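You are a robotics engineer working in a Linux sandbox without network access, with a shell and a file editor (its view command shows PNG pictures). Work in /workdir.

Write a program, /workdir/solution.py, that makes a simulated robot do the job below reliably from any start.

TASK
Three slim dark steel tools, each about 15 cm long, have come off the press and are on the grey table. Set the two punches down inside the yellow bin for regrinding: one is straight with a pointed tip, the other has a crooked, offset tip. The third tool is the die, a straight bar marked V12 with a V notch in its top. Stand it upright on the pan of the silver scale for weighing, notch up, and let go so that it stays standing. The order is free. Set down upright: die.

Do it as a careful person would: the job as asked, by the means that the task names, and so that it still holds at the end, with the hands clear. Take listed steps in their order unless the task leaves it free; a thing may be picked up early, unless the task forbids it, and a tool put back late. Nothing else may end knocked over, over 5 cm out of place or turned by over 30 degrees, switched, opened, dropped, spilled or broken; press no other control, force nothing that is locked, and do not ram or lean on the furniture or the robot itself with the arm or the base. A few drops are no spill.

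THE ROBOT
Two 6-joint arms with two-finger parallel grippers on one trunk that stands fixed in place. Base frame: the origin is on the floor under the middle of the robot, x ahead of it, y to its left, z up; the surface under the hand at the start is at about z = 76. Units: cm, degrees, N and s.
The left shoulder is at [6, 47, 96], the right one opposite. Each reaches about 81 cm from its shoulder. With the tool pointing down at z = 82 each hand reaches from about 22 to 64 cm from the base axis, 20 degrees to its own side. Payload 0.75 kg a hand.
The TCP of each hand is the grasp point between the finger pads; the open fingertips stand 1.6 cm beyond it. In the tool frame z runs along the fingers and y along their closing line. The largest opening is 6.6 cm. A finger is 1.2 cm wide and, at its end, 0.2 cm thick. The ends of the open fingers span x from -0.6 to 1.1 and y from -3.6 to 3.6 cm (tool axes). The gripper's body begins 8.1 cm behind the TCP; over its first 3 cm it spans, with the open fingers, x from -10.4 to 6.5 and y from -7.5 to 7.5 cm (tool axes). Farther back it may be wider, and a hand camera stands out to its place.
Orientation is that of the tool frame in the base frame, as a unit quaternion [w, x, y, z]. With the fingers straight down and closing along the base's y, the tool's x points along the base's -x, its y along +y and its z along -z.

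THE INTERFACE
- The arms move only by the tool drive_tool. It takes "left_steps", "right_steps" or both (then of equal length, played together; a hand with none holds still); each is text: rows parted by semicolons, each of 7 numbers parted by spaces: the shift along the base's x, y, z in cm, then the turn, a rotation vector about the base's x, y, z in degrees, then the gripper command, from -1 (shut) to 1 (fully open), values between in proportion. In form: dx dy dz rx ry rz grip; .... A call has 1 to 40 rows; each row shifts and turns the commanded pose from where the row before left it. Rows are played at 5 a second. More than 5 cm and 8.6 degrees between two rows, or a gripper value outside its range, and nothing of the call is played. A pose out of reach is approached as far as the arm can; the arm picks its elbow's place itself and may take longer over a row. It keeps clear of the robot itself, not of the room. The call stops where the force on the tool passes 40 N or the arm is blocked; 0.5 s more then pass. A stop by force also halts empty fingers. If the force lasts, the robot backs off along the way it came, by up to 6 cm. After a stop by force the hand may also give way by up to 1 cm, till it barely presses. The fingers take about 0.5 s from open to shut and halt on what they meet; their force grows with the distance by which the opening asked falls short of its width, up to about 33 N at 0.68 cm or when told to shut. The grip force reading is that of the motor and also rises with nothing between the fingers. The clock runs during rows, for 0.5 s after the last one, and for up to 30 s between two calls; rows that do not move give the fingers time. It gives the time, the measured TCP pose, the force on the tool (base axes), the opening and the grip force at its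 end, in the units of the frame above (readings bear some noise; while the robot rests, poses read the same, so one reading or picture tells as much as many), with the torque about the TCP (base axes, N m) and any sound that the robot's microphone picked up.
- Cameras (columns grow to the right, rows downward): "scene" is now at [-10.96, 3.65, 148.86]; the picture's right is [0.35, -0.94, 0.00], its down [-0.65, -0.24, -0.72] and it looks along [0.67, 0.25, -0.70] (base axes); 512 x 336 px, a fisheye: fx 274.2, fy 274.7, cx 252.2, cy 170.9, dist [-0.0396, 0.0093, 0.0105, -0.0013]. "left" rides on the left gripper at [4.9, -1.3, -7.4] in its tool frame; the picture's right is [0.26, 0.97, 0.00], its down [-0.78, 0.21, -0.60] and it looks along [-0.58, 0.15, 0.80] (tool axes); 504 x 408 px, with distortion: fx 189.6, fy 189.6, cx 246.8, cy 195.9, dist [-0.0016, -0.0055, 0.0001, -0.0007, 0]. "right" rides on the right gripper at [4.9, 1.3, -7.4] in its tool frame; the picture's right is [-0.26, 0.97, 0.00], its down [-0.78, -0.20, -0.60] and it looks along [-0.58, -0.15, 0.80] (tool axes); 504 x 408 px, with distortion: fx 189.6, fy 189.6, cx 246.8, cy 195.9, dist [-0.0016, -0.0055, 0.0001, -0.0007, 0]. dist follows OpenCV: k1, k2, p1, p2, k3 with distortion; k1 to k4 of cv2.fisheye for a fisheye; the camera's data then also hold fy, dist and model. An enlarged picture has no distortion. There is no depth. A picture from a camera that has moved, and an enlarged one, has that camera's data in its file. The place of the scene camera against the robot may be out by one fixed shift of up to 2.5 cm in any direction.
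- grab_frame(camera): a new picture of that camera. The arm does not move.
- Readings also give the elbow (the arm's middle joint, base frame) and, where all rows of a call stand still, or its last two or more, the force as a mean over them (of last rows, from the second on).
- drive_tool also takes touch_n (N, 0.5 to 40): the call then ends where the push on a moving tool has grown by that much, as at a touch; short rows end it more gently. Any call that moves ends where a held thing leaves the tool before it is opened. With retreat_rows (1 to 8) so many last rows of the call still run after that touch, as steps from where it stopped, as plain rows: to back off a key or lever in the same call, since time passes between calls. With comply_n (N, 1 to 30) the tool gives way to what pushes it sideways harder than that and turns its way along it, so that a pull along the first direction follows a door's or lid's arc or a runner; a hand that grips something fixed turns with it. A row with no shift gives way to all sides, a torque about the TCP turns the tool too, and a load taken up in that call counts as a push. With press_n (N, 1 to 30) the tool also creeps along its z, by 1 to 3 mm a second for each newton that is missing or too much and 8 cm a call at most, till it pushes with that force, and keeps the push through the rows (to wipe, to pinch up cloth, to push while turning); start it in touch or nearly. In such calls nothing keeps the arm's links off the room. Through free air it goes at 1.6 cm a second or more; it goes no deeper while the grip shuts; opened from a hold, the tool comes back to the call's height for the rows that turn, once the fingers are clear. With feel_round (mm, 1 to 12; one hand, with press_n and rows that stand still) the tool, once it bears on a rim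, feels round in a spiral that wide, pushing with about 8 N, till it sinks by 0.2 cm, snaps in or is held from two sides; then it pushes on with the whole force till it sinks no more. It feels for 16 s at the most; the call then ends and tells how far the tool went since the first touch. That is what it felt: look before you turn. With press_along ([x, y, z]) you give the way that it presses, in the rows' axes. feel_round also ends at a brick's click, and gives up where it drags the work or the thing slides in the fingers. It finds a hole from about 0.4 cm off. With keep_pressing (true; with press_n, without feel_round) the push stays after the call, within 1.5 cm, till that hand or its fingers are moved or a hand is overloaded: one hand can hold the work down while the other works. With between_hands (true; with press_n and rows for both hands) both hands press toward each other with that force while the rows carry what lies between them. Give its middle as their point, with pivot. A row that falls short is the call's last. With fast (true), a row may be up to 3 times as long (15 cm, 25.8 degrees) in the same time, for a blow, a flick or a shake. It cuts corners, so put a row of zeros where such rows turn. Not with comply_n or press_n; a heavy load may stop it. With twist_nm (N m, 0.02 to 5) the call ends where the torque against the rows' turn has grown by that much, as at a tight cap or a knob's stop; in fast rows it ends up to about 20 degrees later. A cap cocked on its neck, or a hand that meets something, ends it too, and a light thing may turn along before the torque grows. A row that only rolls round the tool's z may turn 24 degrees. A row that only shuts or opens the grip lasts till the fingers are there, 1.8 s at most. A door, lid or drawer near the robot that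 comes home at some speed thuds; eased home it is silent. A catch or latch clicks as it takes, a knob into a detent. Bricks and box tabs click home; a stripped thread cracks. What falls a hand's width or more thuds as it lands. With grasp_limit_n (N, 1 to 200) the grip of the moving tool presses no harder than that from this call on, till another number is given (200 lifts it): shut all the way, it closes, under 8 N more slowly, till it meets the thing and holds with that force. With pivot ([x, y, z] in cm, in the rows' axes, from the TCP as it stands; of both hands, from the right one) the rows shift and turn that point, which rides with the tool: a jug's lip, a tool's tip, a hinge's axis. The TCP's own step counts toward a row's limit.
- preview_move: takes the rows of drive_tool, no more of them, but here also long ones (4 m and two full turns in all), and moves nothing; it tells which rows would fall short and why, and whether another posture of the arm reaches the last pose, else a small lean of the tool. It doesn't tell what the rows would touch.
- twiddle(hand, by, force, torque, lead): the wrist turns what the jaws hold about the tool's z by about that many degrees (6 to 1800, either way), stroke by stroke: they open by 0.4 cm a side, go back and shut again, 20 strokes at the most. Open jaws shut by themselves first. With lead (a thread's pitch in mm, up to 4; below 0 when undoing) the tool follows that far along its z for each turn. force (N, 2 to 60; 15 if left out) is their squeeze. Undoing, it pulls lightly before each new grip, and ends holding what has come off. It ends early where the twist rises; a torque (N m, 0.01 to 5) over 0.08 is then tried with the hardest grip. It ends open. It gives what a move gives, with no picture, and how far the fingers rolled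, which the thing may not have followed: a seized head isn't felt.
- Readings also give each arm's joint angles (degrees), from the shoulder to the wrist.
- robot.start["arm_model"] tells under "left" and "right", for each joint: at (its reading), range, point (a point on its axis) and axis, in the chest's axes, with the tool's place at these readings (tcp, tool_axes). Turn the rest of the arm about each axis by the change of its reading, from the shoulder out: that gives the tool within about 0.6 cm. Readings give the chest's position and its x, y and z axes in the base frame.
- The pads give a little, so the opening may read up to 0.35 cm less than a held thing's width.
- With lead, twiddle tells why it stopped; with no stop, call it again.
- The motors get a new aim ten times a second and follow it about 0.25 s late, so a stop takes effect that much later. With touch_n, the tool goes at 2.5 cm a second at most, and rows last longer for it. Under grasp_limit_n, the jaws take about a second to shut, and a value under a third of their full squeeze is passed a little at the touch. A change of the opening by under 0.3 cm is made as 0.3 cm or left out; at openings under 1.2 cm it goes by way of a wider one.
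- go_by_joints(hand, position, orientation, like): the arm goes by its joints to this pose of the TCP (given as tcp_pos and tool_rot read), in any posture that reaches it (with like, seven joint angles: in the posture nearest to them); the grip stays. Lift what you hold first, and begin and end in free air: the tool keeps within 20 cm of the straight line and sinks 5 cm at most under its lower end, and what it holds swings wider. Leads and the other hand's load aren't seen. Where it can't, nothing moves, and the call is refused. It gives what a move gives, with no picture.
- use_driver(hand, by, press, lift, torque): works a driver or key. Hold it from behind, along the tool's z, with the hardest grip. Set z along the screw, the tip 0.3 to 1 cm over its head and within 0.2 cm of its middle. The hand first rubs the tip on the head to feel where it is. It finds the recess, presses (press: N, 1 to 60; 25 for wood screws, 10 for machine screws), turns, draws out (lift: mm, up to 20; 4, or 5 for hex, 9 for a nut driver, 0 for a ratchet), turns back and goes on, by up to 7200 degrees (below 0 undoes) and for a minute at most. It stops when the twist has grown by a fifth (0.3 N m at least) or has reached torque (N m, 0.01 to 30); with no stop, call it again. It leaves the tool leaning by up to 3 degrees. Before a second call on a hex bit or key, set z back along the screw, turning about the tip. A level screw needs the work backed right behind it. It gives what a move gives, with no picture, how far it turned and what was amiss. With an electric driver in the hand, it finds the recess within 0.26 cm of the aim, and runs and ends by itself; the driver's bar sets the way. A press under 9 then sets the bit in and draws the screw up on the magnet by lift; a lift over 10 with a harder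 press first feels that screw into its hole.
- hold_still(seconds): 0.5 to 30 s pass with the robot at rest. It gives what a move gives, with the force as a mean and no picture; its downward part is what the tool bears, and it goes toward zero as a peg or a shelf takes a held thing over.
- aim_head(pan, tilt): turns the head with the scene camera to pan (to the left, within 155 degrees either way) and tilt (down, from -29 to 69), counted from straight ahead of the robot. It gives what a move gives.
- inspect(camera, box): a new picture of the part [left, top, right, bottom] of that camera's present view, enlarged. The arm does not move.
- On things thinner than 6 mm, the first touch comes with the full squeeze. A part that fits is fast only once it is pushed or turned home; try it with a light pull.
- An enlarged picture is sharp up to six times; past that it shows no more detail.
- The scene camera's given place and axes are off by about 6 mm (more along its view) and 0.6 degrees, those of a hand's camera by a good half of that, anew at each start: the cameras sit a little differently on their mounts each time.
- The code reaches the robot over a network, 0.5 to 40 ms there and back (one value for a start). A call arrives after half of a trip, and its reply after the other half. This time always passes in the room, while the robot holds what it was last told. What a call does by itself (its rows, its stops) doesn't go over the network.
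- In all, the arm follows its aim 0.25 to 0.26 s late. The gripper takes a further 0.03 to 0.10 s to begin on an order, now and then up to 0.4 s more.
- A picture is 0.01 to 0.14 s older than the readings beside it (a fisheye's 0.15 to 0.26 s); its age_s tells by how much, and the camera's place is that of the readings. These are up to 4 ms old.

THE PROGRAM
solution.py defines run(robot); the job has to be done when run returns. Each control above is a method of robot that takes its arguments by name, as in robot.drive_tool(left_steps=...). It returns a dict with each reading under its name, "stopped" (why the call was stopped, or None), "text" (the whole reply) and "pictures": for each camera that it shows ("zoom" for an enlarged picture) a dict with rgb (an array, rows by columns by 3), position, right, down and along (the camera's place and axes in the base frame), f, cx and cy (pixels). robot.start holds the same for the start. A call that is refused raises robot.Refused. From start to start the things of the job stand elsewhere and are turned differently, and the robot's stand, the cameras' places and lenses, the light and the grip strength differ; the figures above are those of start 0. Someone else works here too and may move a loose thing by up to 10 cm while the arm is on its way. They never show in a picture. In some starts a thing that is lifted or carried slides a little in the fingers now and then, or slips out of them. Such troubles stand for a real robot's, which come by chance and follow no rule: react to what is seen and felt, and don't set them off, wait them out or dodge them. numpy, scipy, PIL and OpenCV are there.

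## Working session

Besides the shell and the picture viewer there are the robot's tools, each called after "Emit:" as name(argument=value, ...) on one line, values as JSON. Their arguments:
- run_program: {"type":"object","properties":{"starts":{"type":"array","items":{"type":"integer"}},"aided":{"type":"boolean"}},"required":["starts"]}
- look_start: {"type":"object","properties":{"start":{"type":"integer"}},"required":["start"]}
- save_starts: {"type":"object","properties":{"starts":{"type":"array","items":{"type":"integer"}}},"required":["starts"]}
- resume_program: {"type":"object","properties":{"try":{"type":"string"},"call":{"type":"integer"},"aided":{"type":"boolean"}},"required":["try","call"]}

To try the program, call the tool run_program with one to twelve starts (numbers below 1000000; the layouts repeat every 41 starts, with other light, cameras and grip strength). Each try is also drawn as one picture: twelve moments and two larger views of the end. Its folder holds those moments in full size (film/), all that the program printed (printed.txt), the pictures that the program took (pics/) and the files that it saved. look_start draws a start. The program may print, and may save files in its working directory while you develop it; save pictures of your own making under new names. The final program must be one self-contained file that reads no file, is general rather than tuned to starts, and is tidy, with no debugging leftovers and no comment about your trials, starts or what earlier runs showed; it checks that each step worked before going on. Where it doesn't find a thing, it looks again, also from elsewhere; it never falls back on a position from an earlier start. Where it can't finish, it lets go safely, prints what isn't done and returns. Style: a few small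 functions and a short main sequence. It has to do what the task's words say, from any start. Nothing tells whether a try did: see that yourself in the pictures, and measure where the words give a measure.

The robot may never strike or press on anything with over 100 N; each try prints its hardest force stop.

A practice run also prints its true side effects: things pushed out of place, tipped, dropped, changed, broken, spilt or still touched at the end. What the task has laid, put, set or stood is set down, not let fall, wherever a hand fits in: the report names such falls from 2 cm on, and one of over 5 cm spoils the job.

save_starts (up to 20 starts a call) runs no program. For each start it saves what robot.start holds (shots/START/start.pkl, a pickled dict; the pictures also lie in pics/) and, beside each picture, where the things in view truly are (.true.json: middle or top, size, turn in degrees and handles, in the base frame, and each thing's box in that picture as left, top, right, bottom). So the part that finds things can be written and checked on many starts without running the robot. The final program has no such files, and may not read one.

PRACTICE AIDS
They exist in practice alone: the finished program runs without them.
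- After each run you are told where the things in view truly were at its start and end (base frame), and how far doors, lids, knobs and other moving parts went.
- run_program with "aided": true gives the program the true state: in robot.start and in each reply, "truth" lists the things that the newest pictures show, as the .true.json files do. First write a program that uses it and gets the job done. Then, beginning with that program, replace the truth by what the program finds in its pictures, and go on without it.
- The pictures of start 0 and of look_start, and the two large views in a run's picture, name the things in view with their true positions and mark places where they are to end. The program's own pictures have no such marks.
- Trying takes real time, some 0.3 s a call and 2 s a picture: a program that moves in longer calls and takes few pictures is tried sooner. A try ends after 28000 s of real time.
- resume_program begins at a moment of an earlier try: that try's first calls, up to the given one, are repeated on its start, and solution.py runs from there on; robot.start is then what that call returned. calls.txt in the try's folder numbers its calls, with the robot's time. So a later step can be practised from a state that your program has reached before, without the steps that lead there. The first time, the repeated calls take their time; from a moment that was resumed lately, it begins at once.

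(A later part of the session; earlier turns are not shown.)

Emit:
run_program(starts=[22,32,33,34,35,36,37,38], aided=true)

```text
start 22: the program ran to its end; ended at 480 s after 319 calls; force stops 0; side effects: none; picture: runs/017_start22/film.png
truly, at the start (base frame, cm): straight punch middle [36.0, 36.0, 76.7], turned -90.0 degrees; parts bin middle [31.4, 9.3, 82.2], turned 81.0 degrees; offset punch middle [31.5, -9.0, 76.7], turned -171.0 degrees; bending die middle [29.6, -21.7, 83.5], turned 146.0 degrees; parts scale pan top [64.8, -10.0, 77.8], turned -90.0 degrees; gauge slider middle [70.7, 19.7, 92.0], slid to 0.0 (shut 0.0, open 9.8); parts scale tare button middle [54.4, -15.5, 77.9], slid to -0.0 (shut 0.0, open 0.2); bend key middle [54.5, -30.0, 84.3], slid to -0.0 (shut 0.0, open 0.5)
truly, at the end (base frame, cm): straight punch middle [28.7, 8.9, 77.1], turned -114.0 degrees; parts bin middle [31.3, 9.3, 82.2], turned 82.0 degrees; offset punch middle [31.2, 13.2, 77.1], turned -64.0 degrees; bending die middle [62.4, -8.6, 85.3], turned 18.0 degrees; parts scale pan top [64.8, -10.0, 77.8], turned -90.0 degrees; belt run key middle [54.5, -37.0, 84.3], slid to -0.0 (shut 0.0, open 0.5); microfibre cloth middle [35.7, -44.2, 76.3], its own corners [[24.8, -32.9, 76.3], [24.3, -54.4, 76.4], [45.9, -55.0, 76.3], [46.5, -33.6, 76.4]], 100% lying open; belt stop key middle [54.5, -44.0, 84.3], slid to -0.0 (shut 0.0, open 0.5); parts scale tare button middle [54.4, -15.5, 77.9], slid to -0.0 (shut 0.0, open 0.2); control switch middle [63.2, -30.0, 84.7], turned to 45.0 degrees (shut -45.0, open 45.0); counter reset key middle [54.5, -51.0, 84.3], slid to -0.0 (shut 0.0, open 0.5); angle dial middle [63.2, -38.5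, 84.7], turned to -50.0 degrees (shut -50.0, open 50.0); gauge slider middle [70.7, 19.7, 92.0], slid to 0.0 (shut 0.0, open 9.8)
truly, parts that move: gauge slider slides from 0 (shut) to 98 (open) mm: 0 at the start, 0 to 0 on the way, 0 at the end; parts scale tare button slides from 0 (shut) to 2 (open) mm: -0 at the start, -0 to -0 on the way, -0 at the end; bend key slides from 0 (shut) to 5 (open) mm: -0 at the start, -0 to -0 on the way, -0 at the end; control switch turns from -45 (shut) to 45 (open) degrees: 45 at the start, 45 to 45 on the way, 45 at the end; angle dial turns from -50 (shut) to 50 (open) degrees: -50 at the start, -50 to -50 on the way, -50 at the end; regrip switch turns from -45 (shut) to 45 (open) degrees: -45 at the start, -45 to -45 on the way, -45 at the end; belt stop key slides from 0 (shut) to 5 (open) mm: -0 at the start, -0 to -0 on the way, -0 at the end; counter reset key slides from 0 (shut) to 5 (open) mm: -0 at the start, -0 to -0 on the way, -0 at the end
the die left the fingers
the straight punch has been moved
the straight punch left the fingers
the offset punch left the fingers

start 32: the program ran to its end; ended at 438 s after 326 calls; force stops 0; side effects: none; picture: runs/017_start32/film.png
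truly, at the start (base frame, cm): straight punch middle [36.0, 36.0, 76.7], turned -90.0 degrees; parts bin middle [39.8, 10.2, 82.2], turned 79.0 degrees; offset punch middle [31.5, -9.0, 76.7], turned -171.0 degrees; bending die middle [36.4, -21.7, 83.5], turned -106.0 degrees; parts scale pan top [64.8, -10.0, 77.8], turned -90.0 degrees; parts scale tare button middle [54.4, -15.5, 77.9], slid to -0.0 (shut 0.0, open 0.2); bend key middle [54.5, -30.0, 84.3], slid to -0.0 (shut 0.0, open 0.5); belt run key middle [54.5, -37.0, 84.3], slid to -0.0 (shut 0.0, open 0.5)
truly, at the end (base frame, cm): straight punch middle [37.9, 10.6, 77.1], turned -164.0 degrees; parts bin middle [39.8, 10.2, 82.2], turned 79.0 degrees; offset punch middle [40.6, 9.1, 78.6], turned 25.0 degrees; bending die middle [64.6, -8.3, 85.3], turned 118.0 degrees; parts scale pan top [64.8, -10.0, 77.8], turned -90.0 degrees; belt run key middle [54.5, -37.0, 84.3], slid to -0.0 (shut 0.0, open 0.5); microfibre cloth middle [35.7, -44.2, 76.3], its own corners [[24.8, -32.9, 76.3], [24.3, -54.4, 76.4], [45.9, -55.0, 76.3], [46.5, -33.6, 76.4]], 100% lying open; belt stop key middle [54.5, -44.0, 84.3], slid to -0.0 (shut 0.0, open 0.5); parts scale tare button middle [54.4, -15.5, 77.9], slid to -0.0 (shut 0.0, open 0.2); control switch middle [63.2, -30.0, 84.7], turned to 45.0 degrees (shut -45.0, open 45.0); counter reset key middle [54.5, -51.0, 84.3], slid to -0.0 (shut 0.0, open 0.5); gauge slider middle [70.7, 19.7, 92.0], slid to 0.0 (shut 0.0, open 9.8)
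truly, parts that move: parts scale tare button slides from 0 (shut) to 2 (open) mm: -0 at the start, -0 to -0 on the way, -0 at the end; bend key slides from 0 (shut) to 5 (open) mm: -0 at the start, -0 to -0 on the way, -0 at the end; belt run key slides from 0 (shut) to 5 (open) mm: -0 at the start, -0 to -0 on the way, -0 at the end; control switch turns from -45 (shut) to 45 (open) degrees: 45 at the start, 45 to 45 on the way, 45 at the end; angle dial turns from -50 (shut) to 50 (open) degrees: -50 at the start, -50 to -50 on the way, -50 at the end; counter reset key slides from 0 (shut) to 5 (open) mm: -0 at the start, -0 to -0 on the way, -0 at the end; regrip switch turns from -45 (shut) to 45 (open) degrees: -45 at the start, -45 to -45 on the way, -45 at the end; gauge slider slides from 0 (shut) to 98 (open) mm: 0 at the start, 0 to 0 on the way, 0 at the end
the die left the fingers
the straight punch left the fingers
the offset punch left the fingers
the fingers missed the offset punch
the offset punch has been moved

start 33: the program ran to its end; ended at 433 s after 302 calls; force stops 0; side effects: none; picture: runs/017_start33/film.png
truly, at the start (base frame, cm): straight punch middle [36.0, 36.0, 76.7], turned -90.0 degrees; parts bin middle [32.1, 14.7, 82.2], turned 179.0 degrees; offset punch middle [31.5, -9.0, 76.7], turned -171.0 degrees; bending die middle [44.1, -20.4, 83.5], turned 65.0 degrees; parts scale pan top [64.8, -10.0, 77.8], turned -90.0 degrees; parts scale tare button middle [54.4, -15.5, 77.9], slid to -0.0 (shut 0.0, open 0.2); bend key middle [54.5, -30.0, 84.3], slid to -0.0 (shut 0.0, open 0.5)
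truly, at the end (base frame, cm): straight punch middle [33.2, 14.9, 77.1], turned -4.0 degrees; parts bin middle [32.1, 14.7, 82.2], turned 179.0 degrees; offset punch middle [30.3, 12.8, 77.1], turned -165.0 degrees; bending die middle [64.3, -10.2, 85.3], turned 121.0 degrees; parts scale pan top [64.8, -10.0, 77.8], turned -90.0 degrees; bend key middle [54.5, -30.0, 84.3], slid to -0.0 (shut 0.0, open 0.5); belt run key middle [54.5, -37.0, 84.3], slid to -0.0 (shut 0.0, open 0.5); microfibre cloth middle [35.7, -44.2, 76.3], its own corners [[24.8, -32.9, 76.3], [24.3, -54.4, 76.4], [45.9, -55.0, 76.3], [46.5, -33.6, 76.4]], 100% lying open; belt stop key middle [54.5, -44.0, 84.3], slid to -0.0 (shut 0.0, open 0.5); parts scale tare button middle [54.4, -15.5, 77.9], slid to -0.0 (shut 0.0, open 0.2); control switch middle [63.2, -30.0, 84.7], turned to 45.0 degrees (shut -45.0, open 45.0); counter reset key middle [54.5, -51.0, 84.3], slid to -0.0 (shut 0.0, open 0.5); gauge slider middle [70.7, 19.7, 92.0], slid to 0.0 (shut 0.0, open 9.8)
truly, parts that move: parts scale tare button slides from 0 (shut) to 2 (open) mm: -0 at the start, -0 to -0 on the way, -0 at the end; bend key slides from 0 (shut) to 5 (open) mm: -0 at the start, -0 to -0 on the way, -0 at the end; control switch turns from -45 (shut) to 45 (open) degrees: 45 at the start, 45 to 45 on the way, 45 at the end; gauge slider slides from 0 (shut) to 98 (open) mm: 0 at the start, 0 to 0 on the way, 0 at the end; belt stop key slides from 0 (shut) to 5 (open) mm: -0 at the start, -0 to -0 on the way, -0 at the end; angle dial turns from -50 (shut) to 50 (open) degrees: -50 at the start, -50 to -50 on the way, -50 at the end; counter reset key slides from 0 (shut) to 5 (open) mm: -0 at the start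, -0 to -0 on the way, -0 at the end; regrip switch turns from -45 (shut) to 45 (open) degrees: -45 at the start, -45 to -45 on the way, -45 at the end
the die left the fingers
the straight punch left the fingers
the offset punch left the fingers

start 34: the program ran to its end; ended at 412 s after 327 calls; force stops 0; side effects: none; picture: runs/017_start34/film.png
truly, at the start (base frame, cm): straight punch middle [36.0, 31.0, 76.7], turned -90.0 degrees; parts bin middle [40.0, 11.1, 82.2], turned 74.0 degrees; offset punch middle [31.5, -14.0, 76.7], turned -171.0 degrees; bending die middle [46.3, -13.3, 83.5], turned -144.0 degrees; parts scale pan top [64.8, -15.0, 77.8], turned -90.0 degrees; parts scale tare button middle [54.4, -20.5, 77.9], slid to -0.0 (shut 0.0, open 0.2); bend key middle [54.5, -35.0, 84.3], slid to -0.0 (shut 0.0, open 0.5)
truly, at the end (base frame, cm): straight punch middle [39.0, 10.9, 77.1], turned -143.0 degrees; parts bin middle [40.0, 11.1, 82.2], turned 74.0 degrees; offset punch middle [41.7, 9.9, 78.6], turned 24.0 degrees; bending die middle [64.1, -14.8, 85.3], turned 131.0 degrees; parts scale pan top [64.8, -15.0, 77.8], turned -90.0 degrees; bend key middle [54.5, -35.0, 84.3], slid to -0.0 (shut 0.0, open 0.5); belt run key middle [54.5, -42.0, 84.3], slid to -0.0 (shut 0.0, open 0.5); parts scale tare button middle [54.4, -20.5, 77.9], slid to -0.0 (shut 0.0, open 0.2); microfibre cloth middle [35.7, -49.2, 76.3], its own corners [[24.8, -37.9, 76.3], [24.3, -59.4, 76.4], [45.9, -60.0, 76.3], [46.5, -38.6, 76.4]], 100% lying open; belt stop key middle [54.5, -49.0, 84.3], slid to -0.0 (shut 0.0, open 0.5); control switch middle [63.2, -35.0, 84.7], turned to 45.0 degrees (shut -45.0, open 45.0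); angle bracket middle [56.8, 42.0, 78.7], turned -87.0 degrees; gauge slider middle [70.7, 14.7, 92.0], slid to 0.0 (shut 0.0, open 9.8); angle dial middle [63.2, -43.5, 84.7], turned to -50.0 degrees (shut -50.0, open 50.0); sanding block middle [65.0, 30.5, 77.5], turned -2.0 degrees
truly, parts that move: parts scale tare button slides from 0 (shut) to 2 (open) mm: -0 at the start, -0 to -0 on the way, -0 at the end; bend key slides from 0 (shut) to 5 (open) mm: -0 at the start, -0 to -0 on the way, -0 at the end; control switch turns from -45 (shut) to 45 (open) degrees: 45 at the start, 45 to 45 on the way, 45 at the end; belt stop key slides from 0 (shut) to 5 (open) mm: -0 at the start, -0 to -0 on the way, -0 at the end; angle dial turns from -50 (shut) to 50 (open) degrees: -50 at the start, -50 to -50 on the way, -50 at the end; gauge slider slides from 0 (shut) to 98 (open) mm: 0 at the start, 0 to 0 on the way, 0 at the end; belt run key slides from 0 (shut) to 5 (open) mm: -0 at the start, -0 to -0 on the way, -0 at the end; regrip switch turns from -45 (shut) to 45 (open) degrees: -45 at the start, -45 to -45 on the way, -45 at the end
the die left the fingers
the straight punch left the fingers
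the offset punch left the fingers

start 35: the program ran to its end; ended at 487 s after 325 calls; force stops 0; side effects: none; picture: runs/017_start35/film.png
truly, at the start (base frame, cm): straight punch middle [36.0, 31.0, 76.7], turned -90.0 degrees; parts bin middle [36.4, 6.8, 82.2], turned 107.0 degrees; offset punch middle [31.5, -14.0, 76.7], turned -171.0 degrees; bending die middle [25.7, -21.5, 83.5], turned -124.0 degrees; parts scale pan top [64.8, -15.0, 77.8], turned -90.0 degrees; parts scale tare button middle [54.4, -20.5, 77.9], slid to -0.0 (shut 0.0, open 0.2); bend key middle [54.5, -35.0, 84.3], slid to -0.0 (shut 0.0, open 0.5)
truly, at the end (base frame, cm): straight punch middle [32.7, 8.3, 77.1], turned -81.0 degrees; parts bin middle [36.4, 6.8, 82.2], turned 107.0 degrees; offset punch middle [35.5, 4.0, 78.2], turned -94.0 degrees; bending die middle [63.2, -14.4, 85.3], turned -67.0 degrees; parts scale pan top [64.8, -15.0, 77.8], turned -90.0 degrees; bend key middle [54.5, -35.0, 84.3], slid to -0.0 (shut 0.0, open 0.5); belt run key middle [54.5, -42.0, 84.3], slid to -0.0 (shut 0.0, open 0.5); parts scale tare button middle [54.4, -20.5, 77.9], slid to -0.0 (shut 0.0, open 0.2); microfibre cloth middle [35.7, -49.2, 76.3], its own corners [[24.8, -37.9, 76.3], [24.3, -59.4, 76.4], [45.9, -60.0, 76.3], [46.4, -38.6, 76.4]], 100% lying open; belt stop key middle [54.5, -49.0, 84.3], slid to -0.0 (shut 0.0, open 0.5); control switch middle [63.2, -35.0, 84.7], turned to 45.0 degrees (shut -45.0, open 45.0); angle bracket middle [56.8, 42.0, 78.7], turned -87.0 degrees; angle dial middle [63.2, -43.5, 84.7], turned to -50.0 degrees (shut -50.0, open 50.0); gauge slider middle [70.7, 14.6, 92.0], slid to 0.0 (shut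 0.0, open 9.8); counter reset key middle [54.5, -56.0, 84.3], slid to -0.0 (shut 0.0, open 0.5); parts scale middle [63.0, -15.0, 76.9], turned -90.0 degrees
truly, parts that move: parts scale tare button slides from 0 (shut) to 2 (open) mm: -0 at the start, -0 to -0 on the way, -0 at the end; bend key slides from 0 (shut) to 5 (open) mm: -0 at the start, -0 to -0 on the way, -0 at the end; control switch turns from -45 (shut) to 45 (open) degrees: 45 at the start, 45 to 45 on the way, 45 at the end; angle dial turns from -50 (shut) to 50 (open) degrees: -50 at the start, -50 to -50 on the way, -50 at the end; gauge slider slides from 0 (shut) to 98 (open) mm: 0 at the start, 0 to 0 on the way, 0 at the end; belt run key slides from 0 (shut) to 5 (open) mm: -0 at the start, -0 to -0 on the way, -0 at the end; belt stop key slides from 0 (shut) to 5 (open) mm: -0 at the start, -0 to -0 on the way, -0 at the end; counter reset key slides from 0 (shut) to 5 (open) mm: -0 at the start, -0 to -0 on the way, -0 at the end
the die left the fingers
the straight punch left the fingers
the offset punch has been moved
the offset punch left the fingers

start 36: the program ran to its end; ended at 524 s after 347 calls; force stops 0; side effects: none; picture: runs/017_start36/film.png
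truly, at the start (base frame, cm): straight punch middle [41.0, 31.0, 76.7], turned -90.0 degrees; parts bin middle [37.8, 13.9, 82.2], turned -91.0 degrees; offset punch middle [36.5, -14.0, 76.7], turned -171.0 degrees; bending die middle [39.8, -28.2, 83.5], turned -91.0 degrees; parts scale pan top [69.8, -15.0, 77.8], turned -90.0 degrees; parts scale tare button middle [59.4, -20.5, 77.9], slid to -0.0 (shut 0.0, open 0.2); bend key middle [59.5, -35.0, 84.3], slid to -0.0 (shut 0.0, open 0.5); belt run key middle [59.5, -42.0, 84.3], slid to -0.0 (shut 0.0, open 0.5)
truly, at the end (base frame, cm): straight punch middle [40.0, 11.8, 77.1], turned 44.0 degrees; parts bin middle [37.8, 13.8, 82.2], turned -91.0 degrees; offset punch middle [34.2, 13.8, 78.6], turned 29.0 degrees; bending die middle [65.7, -16.2, 85.3], turned 119.0 degrees; parts scale pan top [69.8, -15.0, 77.8], turned -90.0 degrees; microfibre cloth middle [40.7, -49.2, 76.3], its own corners [[29.8, -37.9, 76.3], [29.3, -59.4, 76.4], [50.9, -60.0, 76.3], [51.4, -38.6, 76.4]], 100% lying open; belt run key middle [59.5, -42.0, 84.3], slid to -0.0 (shut 0.0, open 0.5); belt stop key middle [59.5, -49.0, 84.3], slid to -0.0 (shut 0.0, open 0.5)
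truly, parts that move: parts scale tare button slides from 0 (shut) to 2 (open) mm: -0 at the start, -0 to -0 on the way, -0 at the end; bend key slides from 0 (shut) to 5 (open) mm: -0 at the start, -0 to -0 on the way, -0 at the end; belt run key slides from 0 (shut) to 5 (open) mm: -0 at the start, -0 to -0 on the way, -0 at the end; control switch turns from -45 (shut) to 45 (open) degrees: 45 at the start, 45 to 45 on the way, 45 at the end; belt stop key slides from 0 (shut) to 5 (open) mm: -0 at the start, -0 to -0 on the way, -0 at the end; angle dial turns from -50 (shut) to 50 (open) degrees: -50 at the start, -50 to -50 on the way, -50 at the end; counter reset key slides from 0 (shut) to 5 (open) mm: -0 at the start, -0 to -0 on the way, -0 at the end; regrip switch turns from -45 (shut) to 45 (open) degrees: -45 at the start, -45 to -45 on the way, -45 at the end
the die left the fingers
the straight punch left the fingers
the offset punch has been moved
the offset punch left the fingers

start 37: the program ran to its end; ended at 622 s after 489 calls; force stops 1, the hardest at 40 N; side effects: none; picture: runs/017_start37/film.png
truly, at the start (base frame, cm): straight punch middle [36.0, 31.0, 76.7], turned -90.0 degrees; parts bin middle [38.5, 9.4, 82.2], turned 58.0 degrees; offset punch middle [31.5, -14.0, 76.7], turned -171.0 degrees; bending die middle [39.0, -11.4, 83.5], turned 146.0 degrees; parts scale pan top [64.8, -15.0, 77.8], turned -90.0 degrees; parts scale tare button middle [54.4, -20.5, 77.9], slid to -0.0 (shut 0.0, open 0.2); gauge slider middle [70.7, 14.6, 92.0], slid to 0.0 (shut 0.0, open 9.8)
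truly, at the end (base frame, cm): straight punch middle [38.1, 11.0, 77.1], turned 59.0 degrees; parts bin middle [38.5, 9.4, 82.2], turned 58.0 degrees; offset punch middle [38.4, 7.4, 78.4], turned -141.0 degrees; bending die middle [64.2, -15.0, 85.3], turned 60.0 degrees; parts scale pan top [64.8, -15.0, 77.8], turned -90.0 degrees; bend key middle [54.5, -35.0, 84.3], slid to -0.0 (shut 0.0, open 0.5); belt run key middle [54.5, -42.0, 84.3], slid to -0.0 (shut 0.0, open 0.5); parts scale tare button middle [54.4, -20.5, 77.9], slid to -0.0 (shut 0.0, open 0.2); microfibre cloth middle [35.7, -49.2, 76.3], its own corners [[24.8, -37.9, 76.3], [24.3, -59.4, 76.4], [45.9, -60.0, 76.3], [46.4, -38.6, 76.4]], 100% lying open; belt stop key middle [54.5, -49.0, 84.3], slid to -0.0 (shut 0.0, open 0.5); angle bracket middle [56.8, 42.0, 78.7], turned -87.0 degrees; angle dial middle [63.2, -43.5, 84.7], turned to -50.0 degrees (shut -50.0, open 50.0); gauge slider middle [70.7, 14.6, 92.0], slid to 0.0 (shut 0.0, open 9.8); parts scale middle [63.0, -15.0, 76.9], turned -90.0 degrees; counter reset key middle [54.5, -56.0, 84.3], slid to -0.0 (shut 0.0, open 0.5)
truly, parts that move: parts scale tare button slides from 0 (shut) to 2 (open) mm: -0 at the start, -0 to -0 on the way, -0 at the end; gauge slider slides from 0 (shut) to 98 (open) mm: 0 at the start, 0 to 0 on the way, 0 at the end; belt run key slides from 0 (shut) to 5 (open) mm: -0 at the start, -0 to -0 on the way, -0 at the end; control switch turns from -45 (shut) to 45 (open) degrees: 45 at the start, 45 to 45 on the way, 45 at the end; angle dial turns from -50 (shut) to 50 (open) degrees: -50 at the start, -50 to -50 on the way, -50 at the end; belt stop key slides from 0 (shut) to 5 (open) mm: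 -0 at the start, -0 to -0 on the way, -0 at the end; counter reset key slides from 0 (shut) to 5 (open) mm: -0 at the start, -0 to -0 on the way, -0 at the end; bend key slides from 0 (shut) to 5 (open) mm: -0 at the start, -0 to -0 on the way, -0 at the end
the die left the fingers
the straight punch left the fingers
the straight punch left the fingers
the offset punch left the fingers
the offset punch is nowhere to be seen
Not done: the offset punch is not seen in its place.

start 38: the program ran to its end; ended at 487 s after 343 calls; force stops 0; side effects: none; picture: runs/017_start38/film.png
truly, at the start (base frame, cm): straight punch middle [36.0, 31.0, 76.7], turned -90.0 degrees; parts bin middle [32.5, 11.0, 82.2], turned -107.0 degrees; offset punch middle [31.5, -14.0, 76.7], turned -171.0 degrees; bending die middle [38.1, -21.8, 83.5], turned 62.0 degrees; parts scale pan top [64.8, -15.0, 77.8], turned -90.0 degrees; parts scale tare button middle [54.4, -20.5, 77.9], slid to -0.0 (shut 0.0, open 0.2)
truly, at the end (base frame, cm): straight punch middle [30.1, 11.8, 77.1], turned 45.0 degrees; parts bin middle [32.5, 11.0, 82.2], turned -107.0 degrees; offset punch middle [32.1, 7.2, 77.1], turned -132.0 degrees; bending die middle [65.1, -16.7, 85.3], turned 129.0 degrees; parts scale pan top [64.8, -15.0, 77.8], turned -90.0 degrees; bend key middle [54.5, -35.0, 84.3], slid to -0.0 (shut 0.0, open 0.5); belt run key middle [54.5, -42.0, 84.3], slid to -0.0 (shut 0.0, open 0.5); parts scale tare button middle [54.4, -20.5, 77.9], slid to -0.0 (shut 0.0, open 0.2); microfibre cloth middle [35.7, -49.2, 76.3], its own corners [[24.8, -37.9, 76.3], [24.3, -59.4, 76.4], [45.9, -60.0, 76.3], [46.4, -38.6, 76.4]], 100% lying open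; belt stop key middle [54.5, -49.0, 84.3], slid to -0.0 (shut 0.0, open 0.5); control switch middle [63.2, -35.0, 84.7], turned to 45.0 degrees (shut -45.0, open 45.0); angle dial middle [63.2, -43.5, 84.7], turned to -50.0 degrees (shut -50.0, open 50.0); angle bracket middle [56.8, 42.0, 78.7], turned -87.0 degrees; gauge slider middle [70.7, 14.6, 92.0], slid to 0.0 (shut 0.0, open 9.8); counter reset key middle [54.5, -56.0, 84.3], slid to -0.0 (shut 0.0, open 0.5); parts scale middle [63.0, -15.0, 76.9], turned -90.0 degrees
truly, parts that move: parts scale tare button slides from 0 (shut) to 2 (open) mm: -0 at the start, -0 to -0 on the way, -0 at the end; belt run key slides from 0 (shut) to 5 (open) mm: -0 at the start, -0 to -0 on the way, -0 at the end; control switch turns from -45 (shut) to 45 (open) degrees: 45 at the start, 45 to 45 on the way, 45 at the end; angle dial turns from -50 (shut) to 50 (open) degrees: -50 at the start, -50 to -50 on the way, -50 at the end; gauge slider slides from 0 (shut) to 98 (open) mm: 0 at the start, 0 to 0 on the way, 0 at the end; belt stop key slides from 0 (shut) to 5 (open) mm: -0 at the start, -0 to -0 on the way, -0 at the end; bend key slides from 0 (shut) to 5 (open) mm: -0 at the start, -0 to -0 on the way, -0 at the end; regrip switch turns from -45 (shut) to 45 (open) degrees: -45 at the start, -45 to -45 on the way, -45 at the end
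the die left the fingers
the straight punch left the fingers
the offset punch left the fingers
the offset punch left the fingers
```

```bash
cd /workdir; ls; ls runs 2>/dev/null | tail -20; cat ev.sh; wc -l src/*
```

```text
dev.py
devwrap.py
e1.py
e2.py
e3.py
edit.py
ev.sh
exp_common.py
lib0.py
mk.sh
mont.py
ortho.py
pics
rep.py
rr.sh
runs
shots
solution.py
src
start0
t1.py
t10.py
t11.py
t12.py
t13.py
t14.py
t15.py
t16.py
t17.py
t18.py
t19.py
t2.py
t20.py
t21.py
t22.py
t23.py
t24.py
t3.py
t4.py
t5.py
t6.py
t7.py
t8.py
t9.py
t_overlay.py
tab.py
v
016_start1
016_start12
016_start16
016_start18
016_start19
016_start21
016_start22
016_start27
016_start29
016_start31
016_start4
016_start7
017_start22
017_start32
017_start33
017_start34
017_start35
017_start36
017_start37
017_start38
#!/bin/bash
# ev.sh run [from to] : event lines of a run's dbg.txt
grep -v '  orient' runs/$1/dbg.txt | grep -v '^\[.*\]     [lr] ' | awk -v a=${2:-0} -v b=${3:-99999} '{n=substr($0,2)+0} n>=a&&n<=b' | sed 's/ [0-9.]*s$//; s/  */ /g' | cut -c1-${W:-190}
   63 src/p1_geometry.py
   73 src/p2_shapes.py
  204 src/p3_vision.py
  188 src/p4_arm.py
  246 src/p5_cell.py
  130 src/p6_plans.py
  228 src/p7_job.py
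 1132 total
```

```bash
cd /workdir; cat src/p7_job.py
```

```text
# ---------------------------------------------------------------- the job

ATTEMPTS = 8
SAFE_LEAN, SLANT = 2.2, 40


def pick(cell, arm, thing, tool, opening):
    """Closes in on the thing in two stages, looking at it before each, then grips and lifts it."""
    grasp = inverse(thing.pose) @ tool
    cell.other(arm).park()
    arm.grip(opening)
    arm.travel(arm.within_reach(backed_off(tool, thing, 12)))
    for back, limit in ((4.5, 3.0), (0 if thing.stands else 1.8, 1.5)):
        before = thing.pose
        if not cell.look_at(thing, arm):
            raise Trouble(f'the {thing.name} is not where it was')
        change = step_between(before, thing.pose)
        if norm(change[:3]) > limit or norm(change[3:]) > 15:
            raise Trouble(f'the {thing.name} has been moved')
        target = backed_off(thing.pose @ grasp, thing, back)
        if not arm.follow([backed_off(target, thing, 0.3)], back / 8 + 0.5):
            raise Trouble(f'the hand was stopped on its way to the {thing.name}')
        arm.settle(target, 0.3 + back / 10)
    if not thing.stands:
        arm.feel_down(target[2, 3] - back - 0.7)
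    arm.grip(0)
    if not 1 < arm.width < 4.5:
        raise Trouble(f'the fingers missed the {thing.name}')
    arm.load, arm.taken_at = thing, arm.pose
    arm.follow([stepped(arm.pose, 5.5 * UP)], 0.7)
    return arm


def let_go(arm, opening, way_out):
    """Opens the fingers and draws back. Where the thing has come to rest is left to the next look."""
    arm.load.pose = None
    arm.grip(opening)
    arm.follow([way_out], 1.0)


def above(arm, tool):
    return arm.within_reach(pose([*tool[:2, 3], TRAVEL_HEIGHT], turn_of(tool)))


def take_punch(cell, punch):
    """Picks the punch up with the arm and the grasp that can lay it lowest in the bin."""
    tools = grasps(punch)
    toward_long_part = (unit(punch.middle - tools[:, :3, 3]) * tools[:, :3, 2]).sum(1)
    options = [(cost, arm, tool) for arm in cell.arms for cost, tool in
               zip(grasp_cost(cell, arm, punch, tools, LYING_OPENING) + 5 * excess(0.45, toward_long_part), tools)]
    options = [option for option in sorted(options, key=lambda option: option[0]) if option[0] < HOPELESS]
    if not options:
        punch.pose = None
        raise Trouble(f'no hand can get at the {punch.name}')
    best = np.inf, None, None
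    for cost, arm, tool in options[:16]:
        if cost + 4.5 < best[0]:
            total = cost + plan_laying(cell, arm, punch, inverse(tool) @ punch.pose)[0]
            best = min(best, (total, arm, tool), key=lambda option: option[0])
    return pick(cell, best[1], punch, best[2], LYING_OPENING)


def lay_in_bin(cell, arm):
    """Lowers the punch till its long end lies on the bin's floor, and on as far as the hand fits; then lets go."""
    punch = arm.load
    tool = plan_laying(cell, arm, punch, arm.held)[1]
    arm.travel(above(arm, tool))
    cell.look_at_load(arm)
    _, tool, touch, _ = plan_laying(cell, arm, punch, arm.held, near=tool, freedom=0.8)
    arm.travel(stepped(touch, 3.5 * UP))
    arm.settle(stepped(touch, 3 * UP), 0.5)
    cell.look_at_load(arm)
    _, tool, touch, eased = plan_laying(cell, arm, punch, arm.held, near=tool, freedom=0.25)
    arm.follow([touch, tool], 0.4)
    punch.pose = arm.pose @ eased
    cell.look_at_load(arm)
    corners = apply(inverse(cell.bin.pose), punch.corners)
    if corners[:, 2].min() > BIN_FLOOR + 1.5 or (abs(corners[:, :2]) > BIN_HALF + 0.5).any():
        raise Trouble(f'the {punch.name} is not down in the bin')
    let_go(arm, RELEASE_OPENING, stepped(arm.pose, 4 * UP))
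    arm.travel(above(arm, arm.pose))


def punch_in_bin(cell, punch):
    """Looks down into the bin; tells if it holds more steel than before."""
    before = len(cell.covered)
    cell.right.park()
    cell.left.grip(WIDE_OPEN)
    cell.left.travel(cell.left.within_reach(plan_bin_view(cell, cell.left)))
    cell.look_in_bin(cell.left)
    return (len(cell.covered) - before) * 0.25 > 8


def slant(held):
    """The angle between the fingers and the long axis of a held die."""
    return np.degrees(np.arctan2(-held[..., 0, 0], -held[..., 2, 0]))


def take_die(cell, die):
    """Picks the die up by its top, so that the right hand can stand it on the pan."""
    arm, tools = cell.right, grasps(die)
    costs, holds = grasp_cost(cell, arm, die, tools, WIDE_OPEN), inverse(tools) @ die.pose
    if costs.min() > HOPELESS:
        die.pose = None
        raise Trouble('no hand can get at the die')
    if die.stands:
        costs += 0.7 * abs(holds[:, 1, 1]) + [plan_standing(arm, held, cell.pan)[0] for held in holds]
        return pick(cell, arm, die, tools[costs.argmin()], WIDE_OPEN)
    pick(cell, arm, die, tools[np.argmin(costs + 0.03 * abs(slant(holds) - 90))], WIDE_OPEN)
    cell.look_at_load(arm)
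    return arm


def swing_plumb(cell, arm):
    """Eases the grip over the table till the die hangs in the fingers as if it had been taken standing."""
    pitch = SLANT
    for _ in range(4):
        if abs(slant(arm.held) - SLANT) < 15:
            return
        hanging = swung(arm.held, pitch - slant(arm.held))
        arm.travel(plan_standing(arm, hanging, cell.pan + (-26, -10, 2.5))[1])
        for limit in (9, 200):
            arm.drive(np.zeros((8, 6)), grasp_limit_n=limit)
        arm.load.pose = arm.pose @ hanging
        cell.look_at_load(arm)
        pitch = np.clip(pitch + SLANT - slant(arm.held), 10, 65)


def carry_to_pan(cell, arm, helper):
    """Holds the die over the pan, and brings the free hand's camera to where it sees both from the side."""
    target = stepped(plan_standing(arm, arm.held, cell.pan)[1], 5 * UP)
    arm.travel(target, target[2, 3])
    toward = unit((cell.pan - helper.shoulder) * (1, 1, 0))
    helper.grip(WIDE_OPEN)
    helper.travel(tool_pose(cell.pan - 25 * toward + 24 * UP, bearing(toward), 40))
    cell.orient(helper)


def stand_on_pan(cell, arm):
    """Lowers the die step by step, righting it by sight, and lets go once it stands plumb on its foot."""
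    die, helper = arm.load, cell.other(arm)
    swing_plumb(cell, arm)
    carry_to_pan(cell, arm, helper)
    for step in range(12):
        if cell.look_at_load(arm, helper) < 0.7 * SEEN:
            raise Trouble('the die is not seen in the fingers')
        gap, lean = die.corners[:, 2].min() - cell.pan[2], np.degrees(np.arccos(min(die.pose[2, 0], 1)))
        down = gap < 0.3 + 0.1 * excess(step, 4)
        if lean > 12 or abs(die.middle - cell.pan)[:2].max() > 5.5:
            swing_plumb(cell, arm)
            carry_to_pan(cell, arm, helper)
        elif down and lean < SAFE_LEAN:
            arm.follow([stepped(arm.pose, -max(gap + 0.1, 0) * UP)], 0.2)
            return let_go(arm, WIDE_OPEN, arm.pose @ pose([0, 0, -11]))
        elif gap < 0.3:
            arm.follow([stepped(arm.pose, 5.5 * UP)], 0.5)
        else:
            # Turning about the wrist spares shoulder and elbow, whose friction swallows any small step back.
            wrist = arm.wrist(arm.pose) + arm.shoulder
            turn = pose(wrist, unit(np.cross(die.pose[:3, 0], UP)) * lean) @ pose(-wrist)
            wanted = gap - min(3, gap / 2 + 0.6) if lean < SAFE_LEAN else max(gap - 3, min(gap, 1.2))
            sink = apply(turn, die.corners)[:, 2].min() - cell.pan[2] - wanted
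            arm.follow([stepped(turn @ arm.pose, -0.4 * sink * UP), stepped(turn @ arm.pose, -sink * UP)], 0.3)
    raise Trouble('the die does not come plumb')


def die_on_pan(cell, die):
    """Tells if the cameras show the die standing on the pan."""
    return cell.seek(die) and die.stands and abs(die.middle - cell.pan)[:2].max() < 7


def put_back(arm):
    """Sets the held thing down, where it was taken if the arm gets there."""
    with suppress(Trouble):
        arm.travel(stepped(arm.taken_at, 4 * UP))
    if arm.load:
        arm.follow([stepped(arm.pose, (TABLE - 1 - arm.load.corners[:, 2].min()) * UP)], 0.2, touch_n=12)
        let_go(arm, WIDE_OPEN, arm.pose @ pose([0, 0, -11]))


def see_through(cell, thing, take, put, is_done):
    """Takes and puts the thing till a look shows it in its place; one that is lost is sought again."""
    for attempt in range(ATTEMPTS + 2):
        holder = next((arm for arm in cell.arms if arm.load is thing), None)
        try:
            if thing.pose is None and is_done(cell, thing):
                return True
            if attempt >= ATTEMPTS:
                if holder:
                    put_back(holder)
            elif thing.pose is not None or cell.seek(thing):
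                put(cell, holder or take(cell, thing))
            else:
                print(f'the {thing.name} is nowhere to be seen')
                break
        except Trouble as trouble:
            print(trouble)
    return False


def look_round(cell):
    """Finds bin and scale, sets the cameras right by them, and finds the tools."""
    cell.back_away()
    cell.survey(*cell.landmarks)
    for landmark in cell.landmarks:
        if landmark.pose is None and not cell.scout(landmark):
            raise Trouble(f'the {landmark.name} is nowhere to be seen')
    cell.survey(cell.die, *cell.punches)


def run(robot):
    cell = Cell(robot)
    done = dict.fromkeys([cell.die, *cell.punches], False)
    try:
        look_round(cell)
        see_through(cell, cell.die, take_die, stand_on_pan, die_on_pan)
        for punch in cell.punches:
            done[punch] = see_through(cell, punch, take_punch, lay_in_bin, punch_in_bin)
        cell.die.pose = None  # It has to be standing still at the end, so it is looked at anew.
        done[cell.die] = see_through(cell, cell.die, take_die, stand_on_pan, die_on_pan)
        cell.back_away()
    except Trouble as trouble:
        print(trouble)
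    for thing in done:
        if not done[thing]:
            print(f'Not done: the {thing.name} is not seen in its place.')
```

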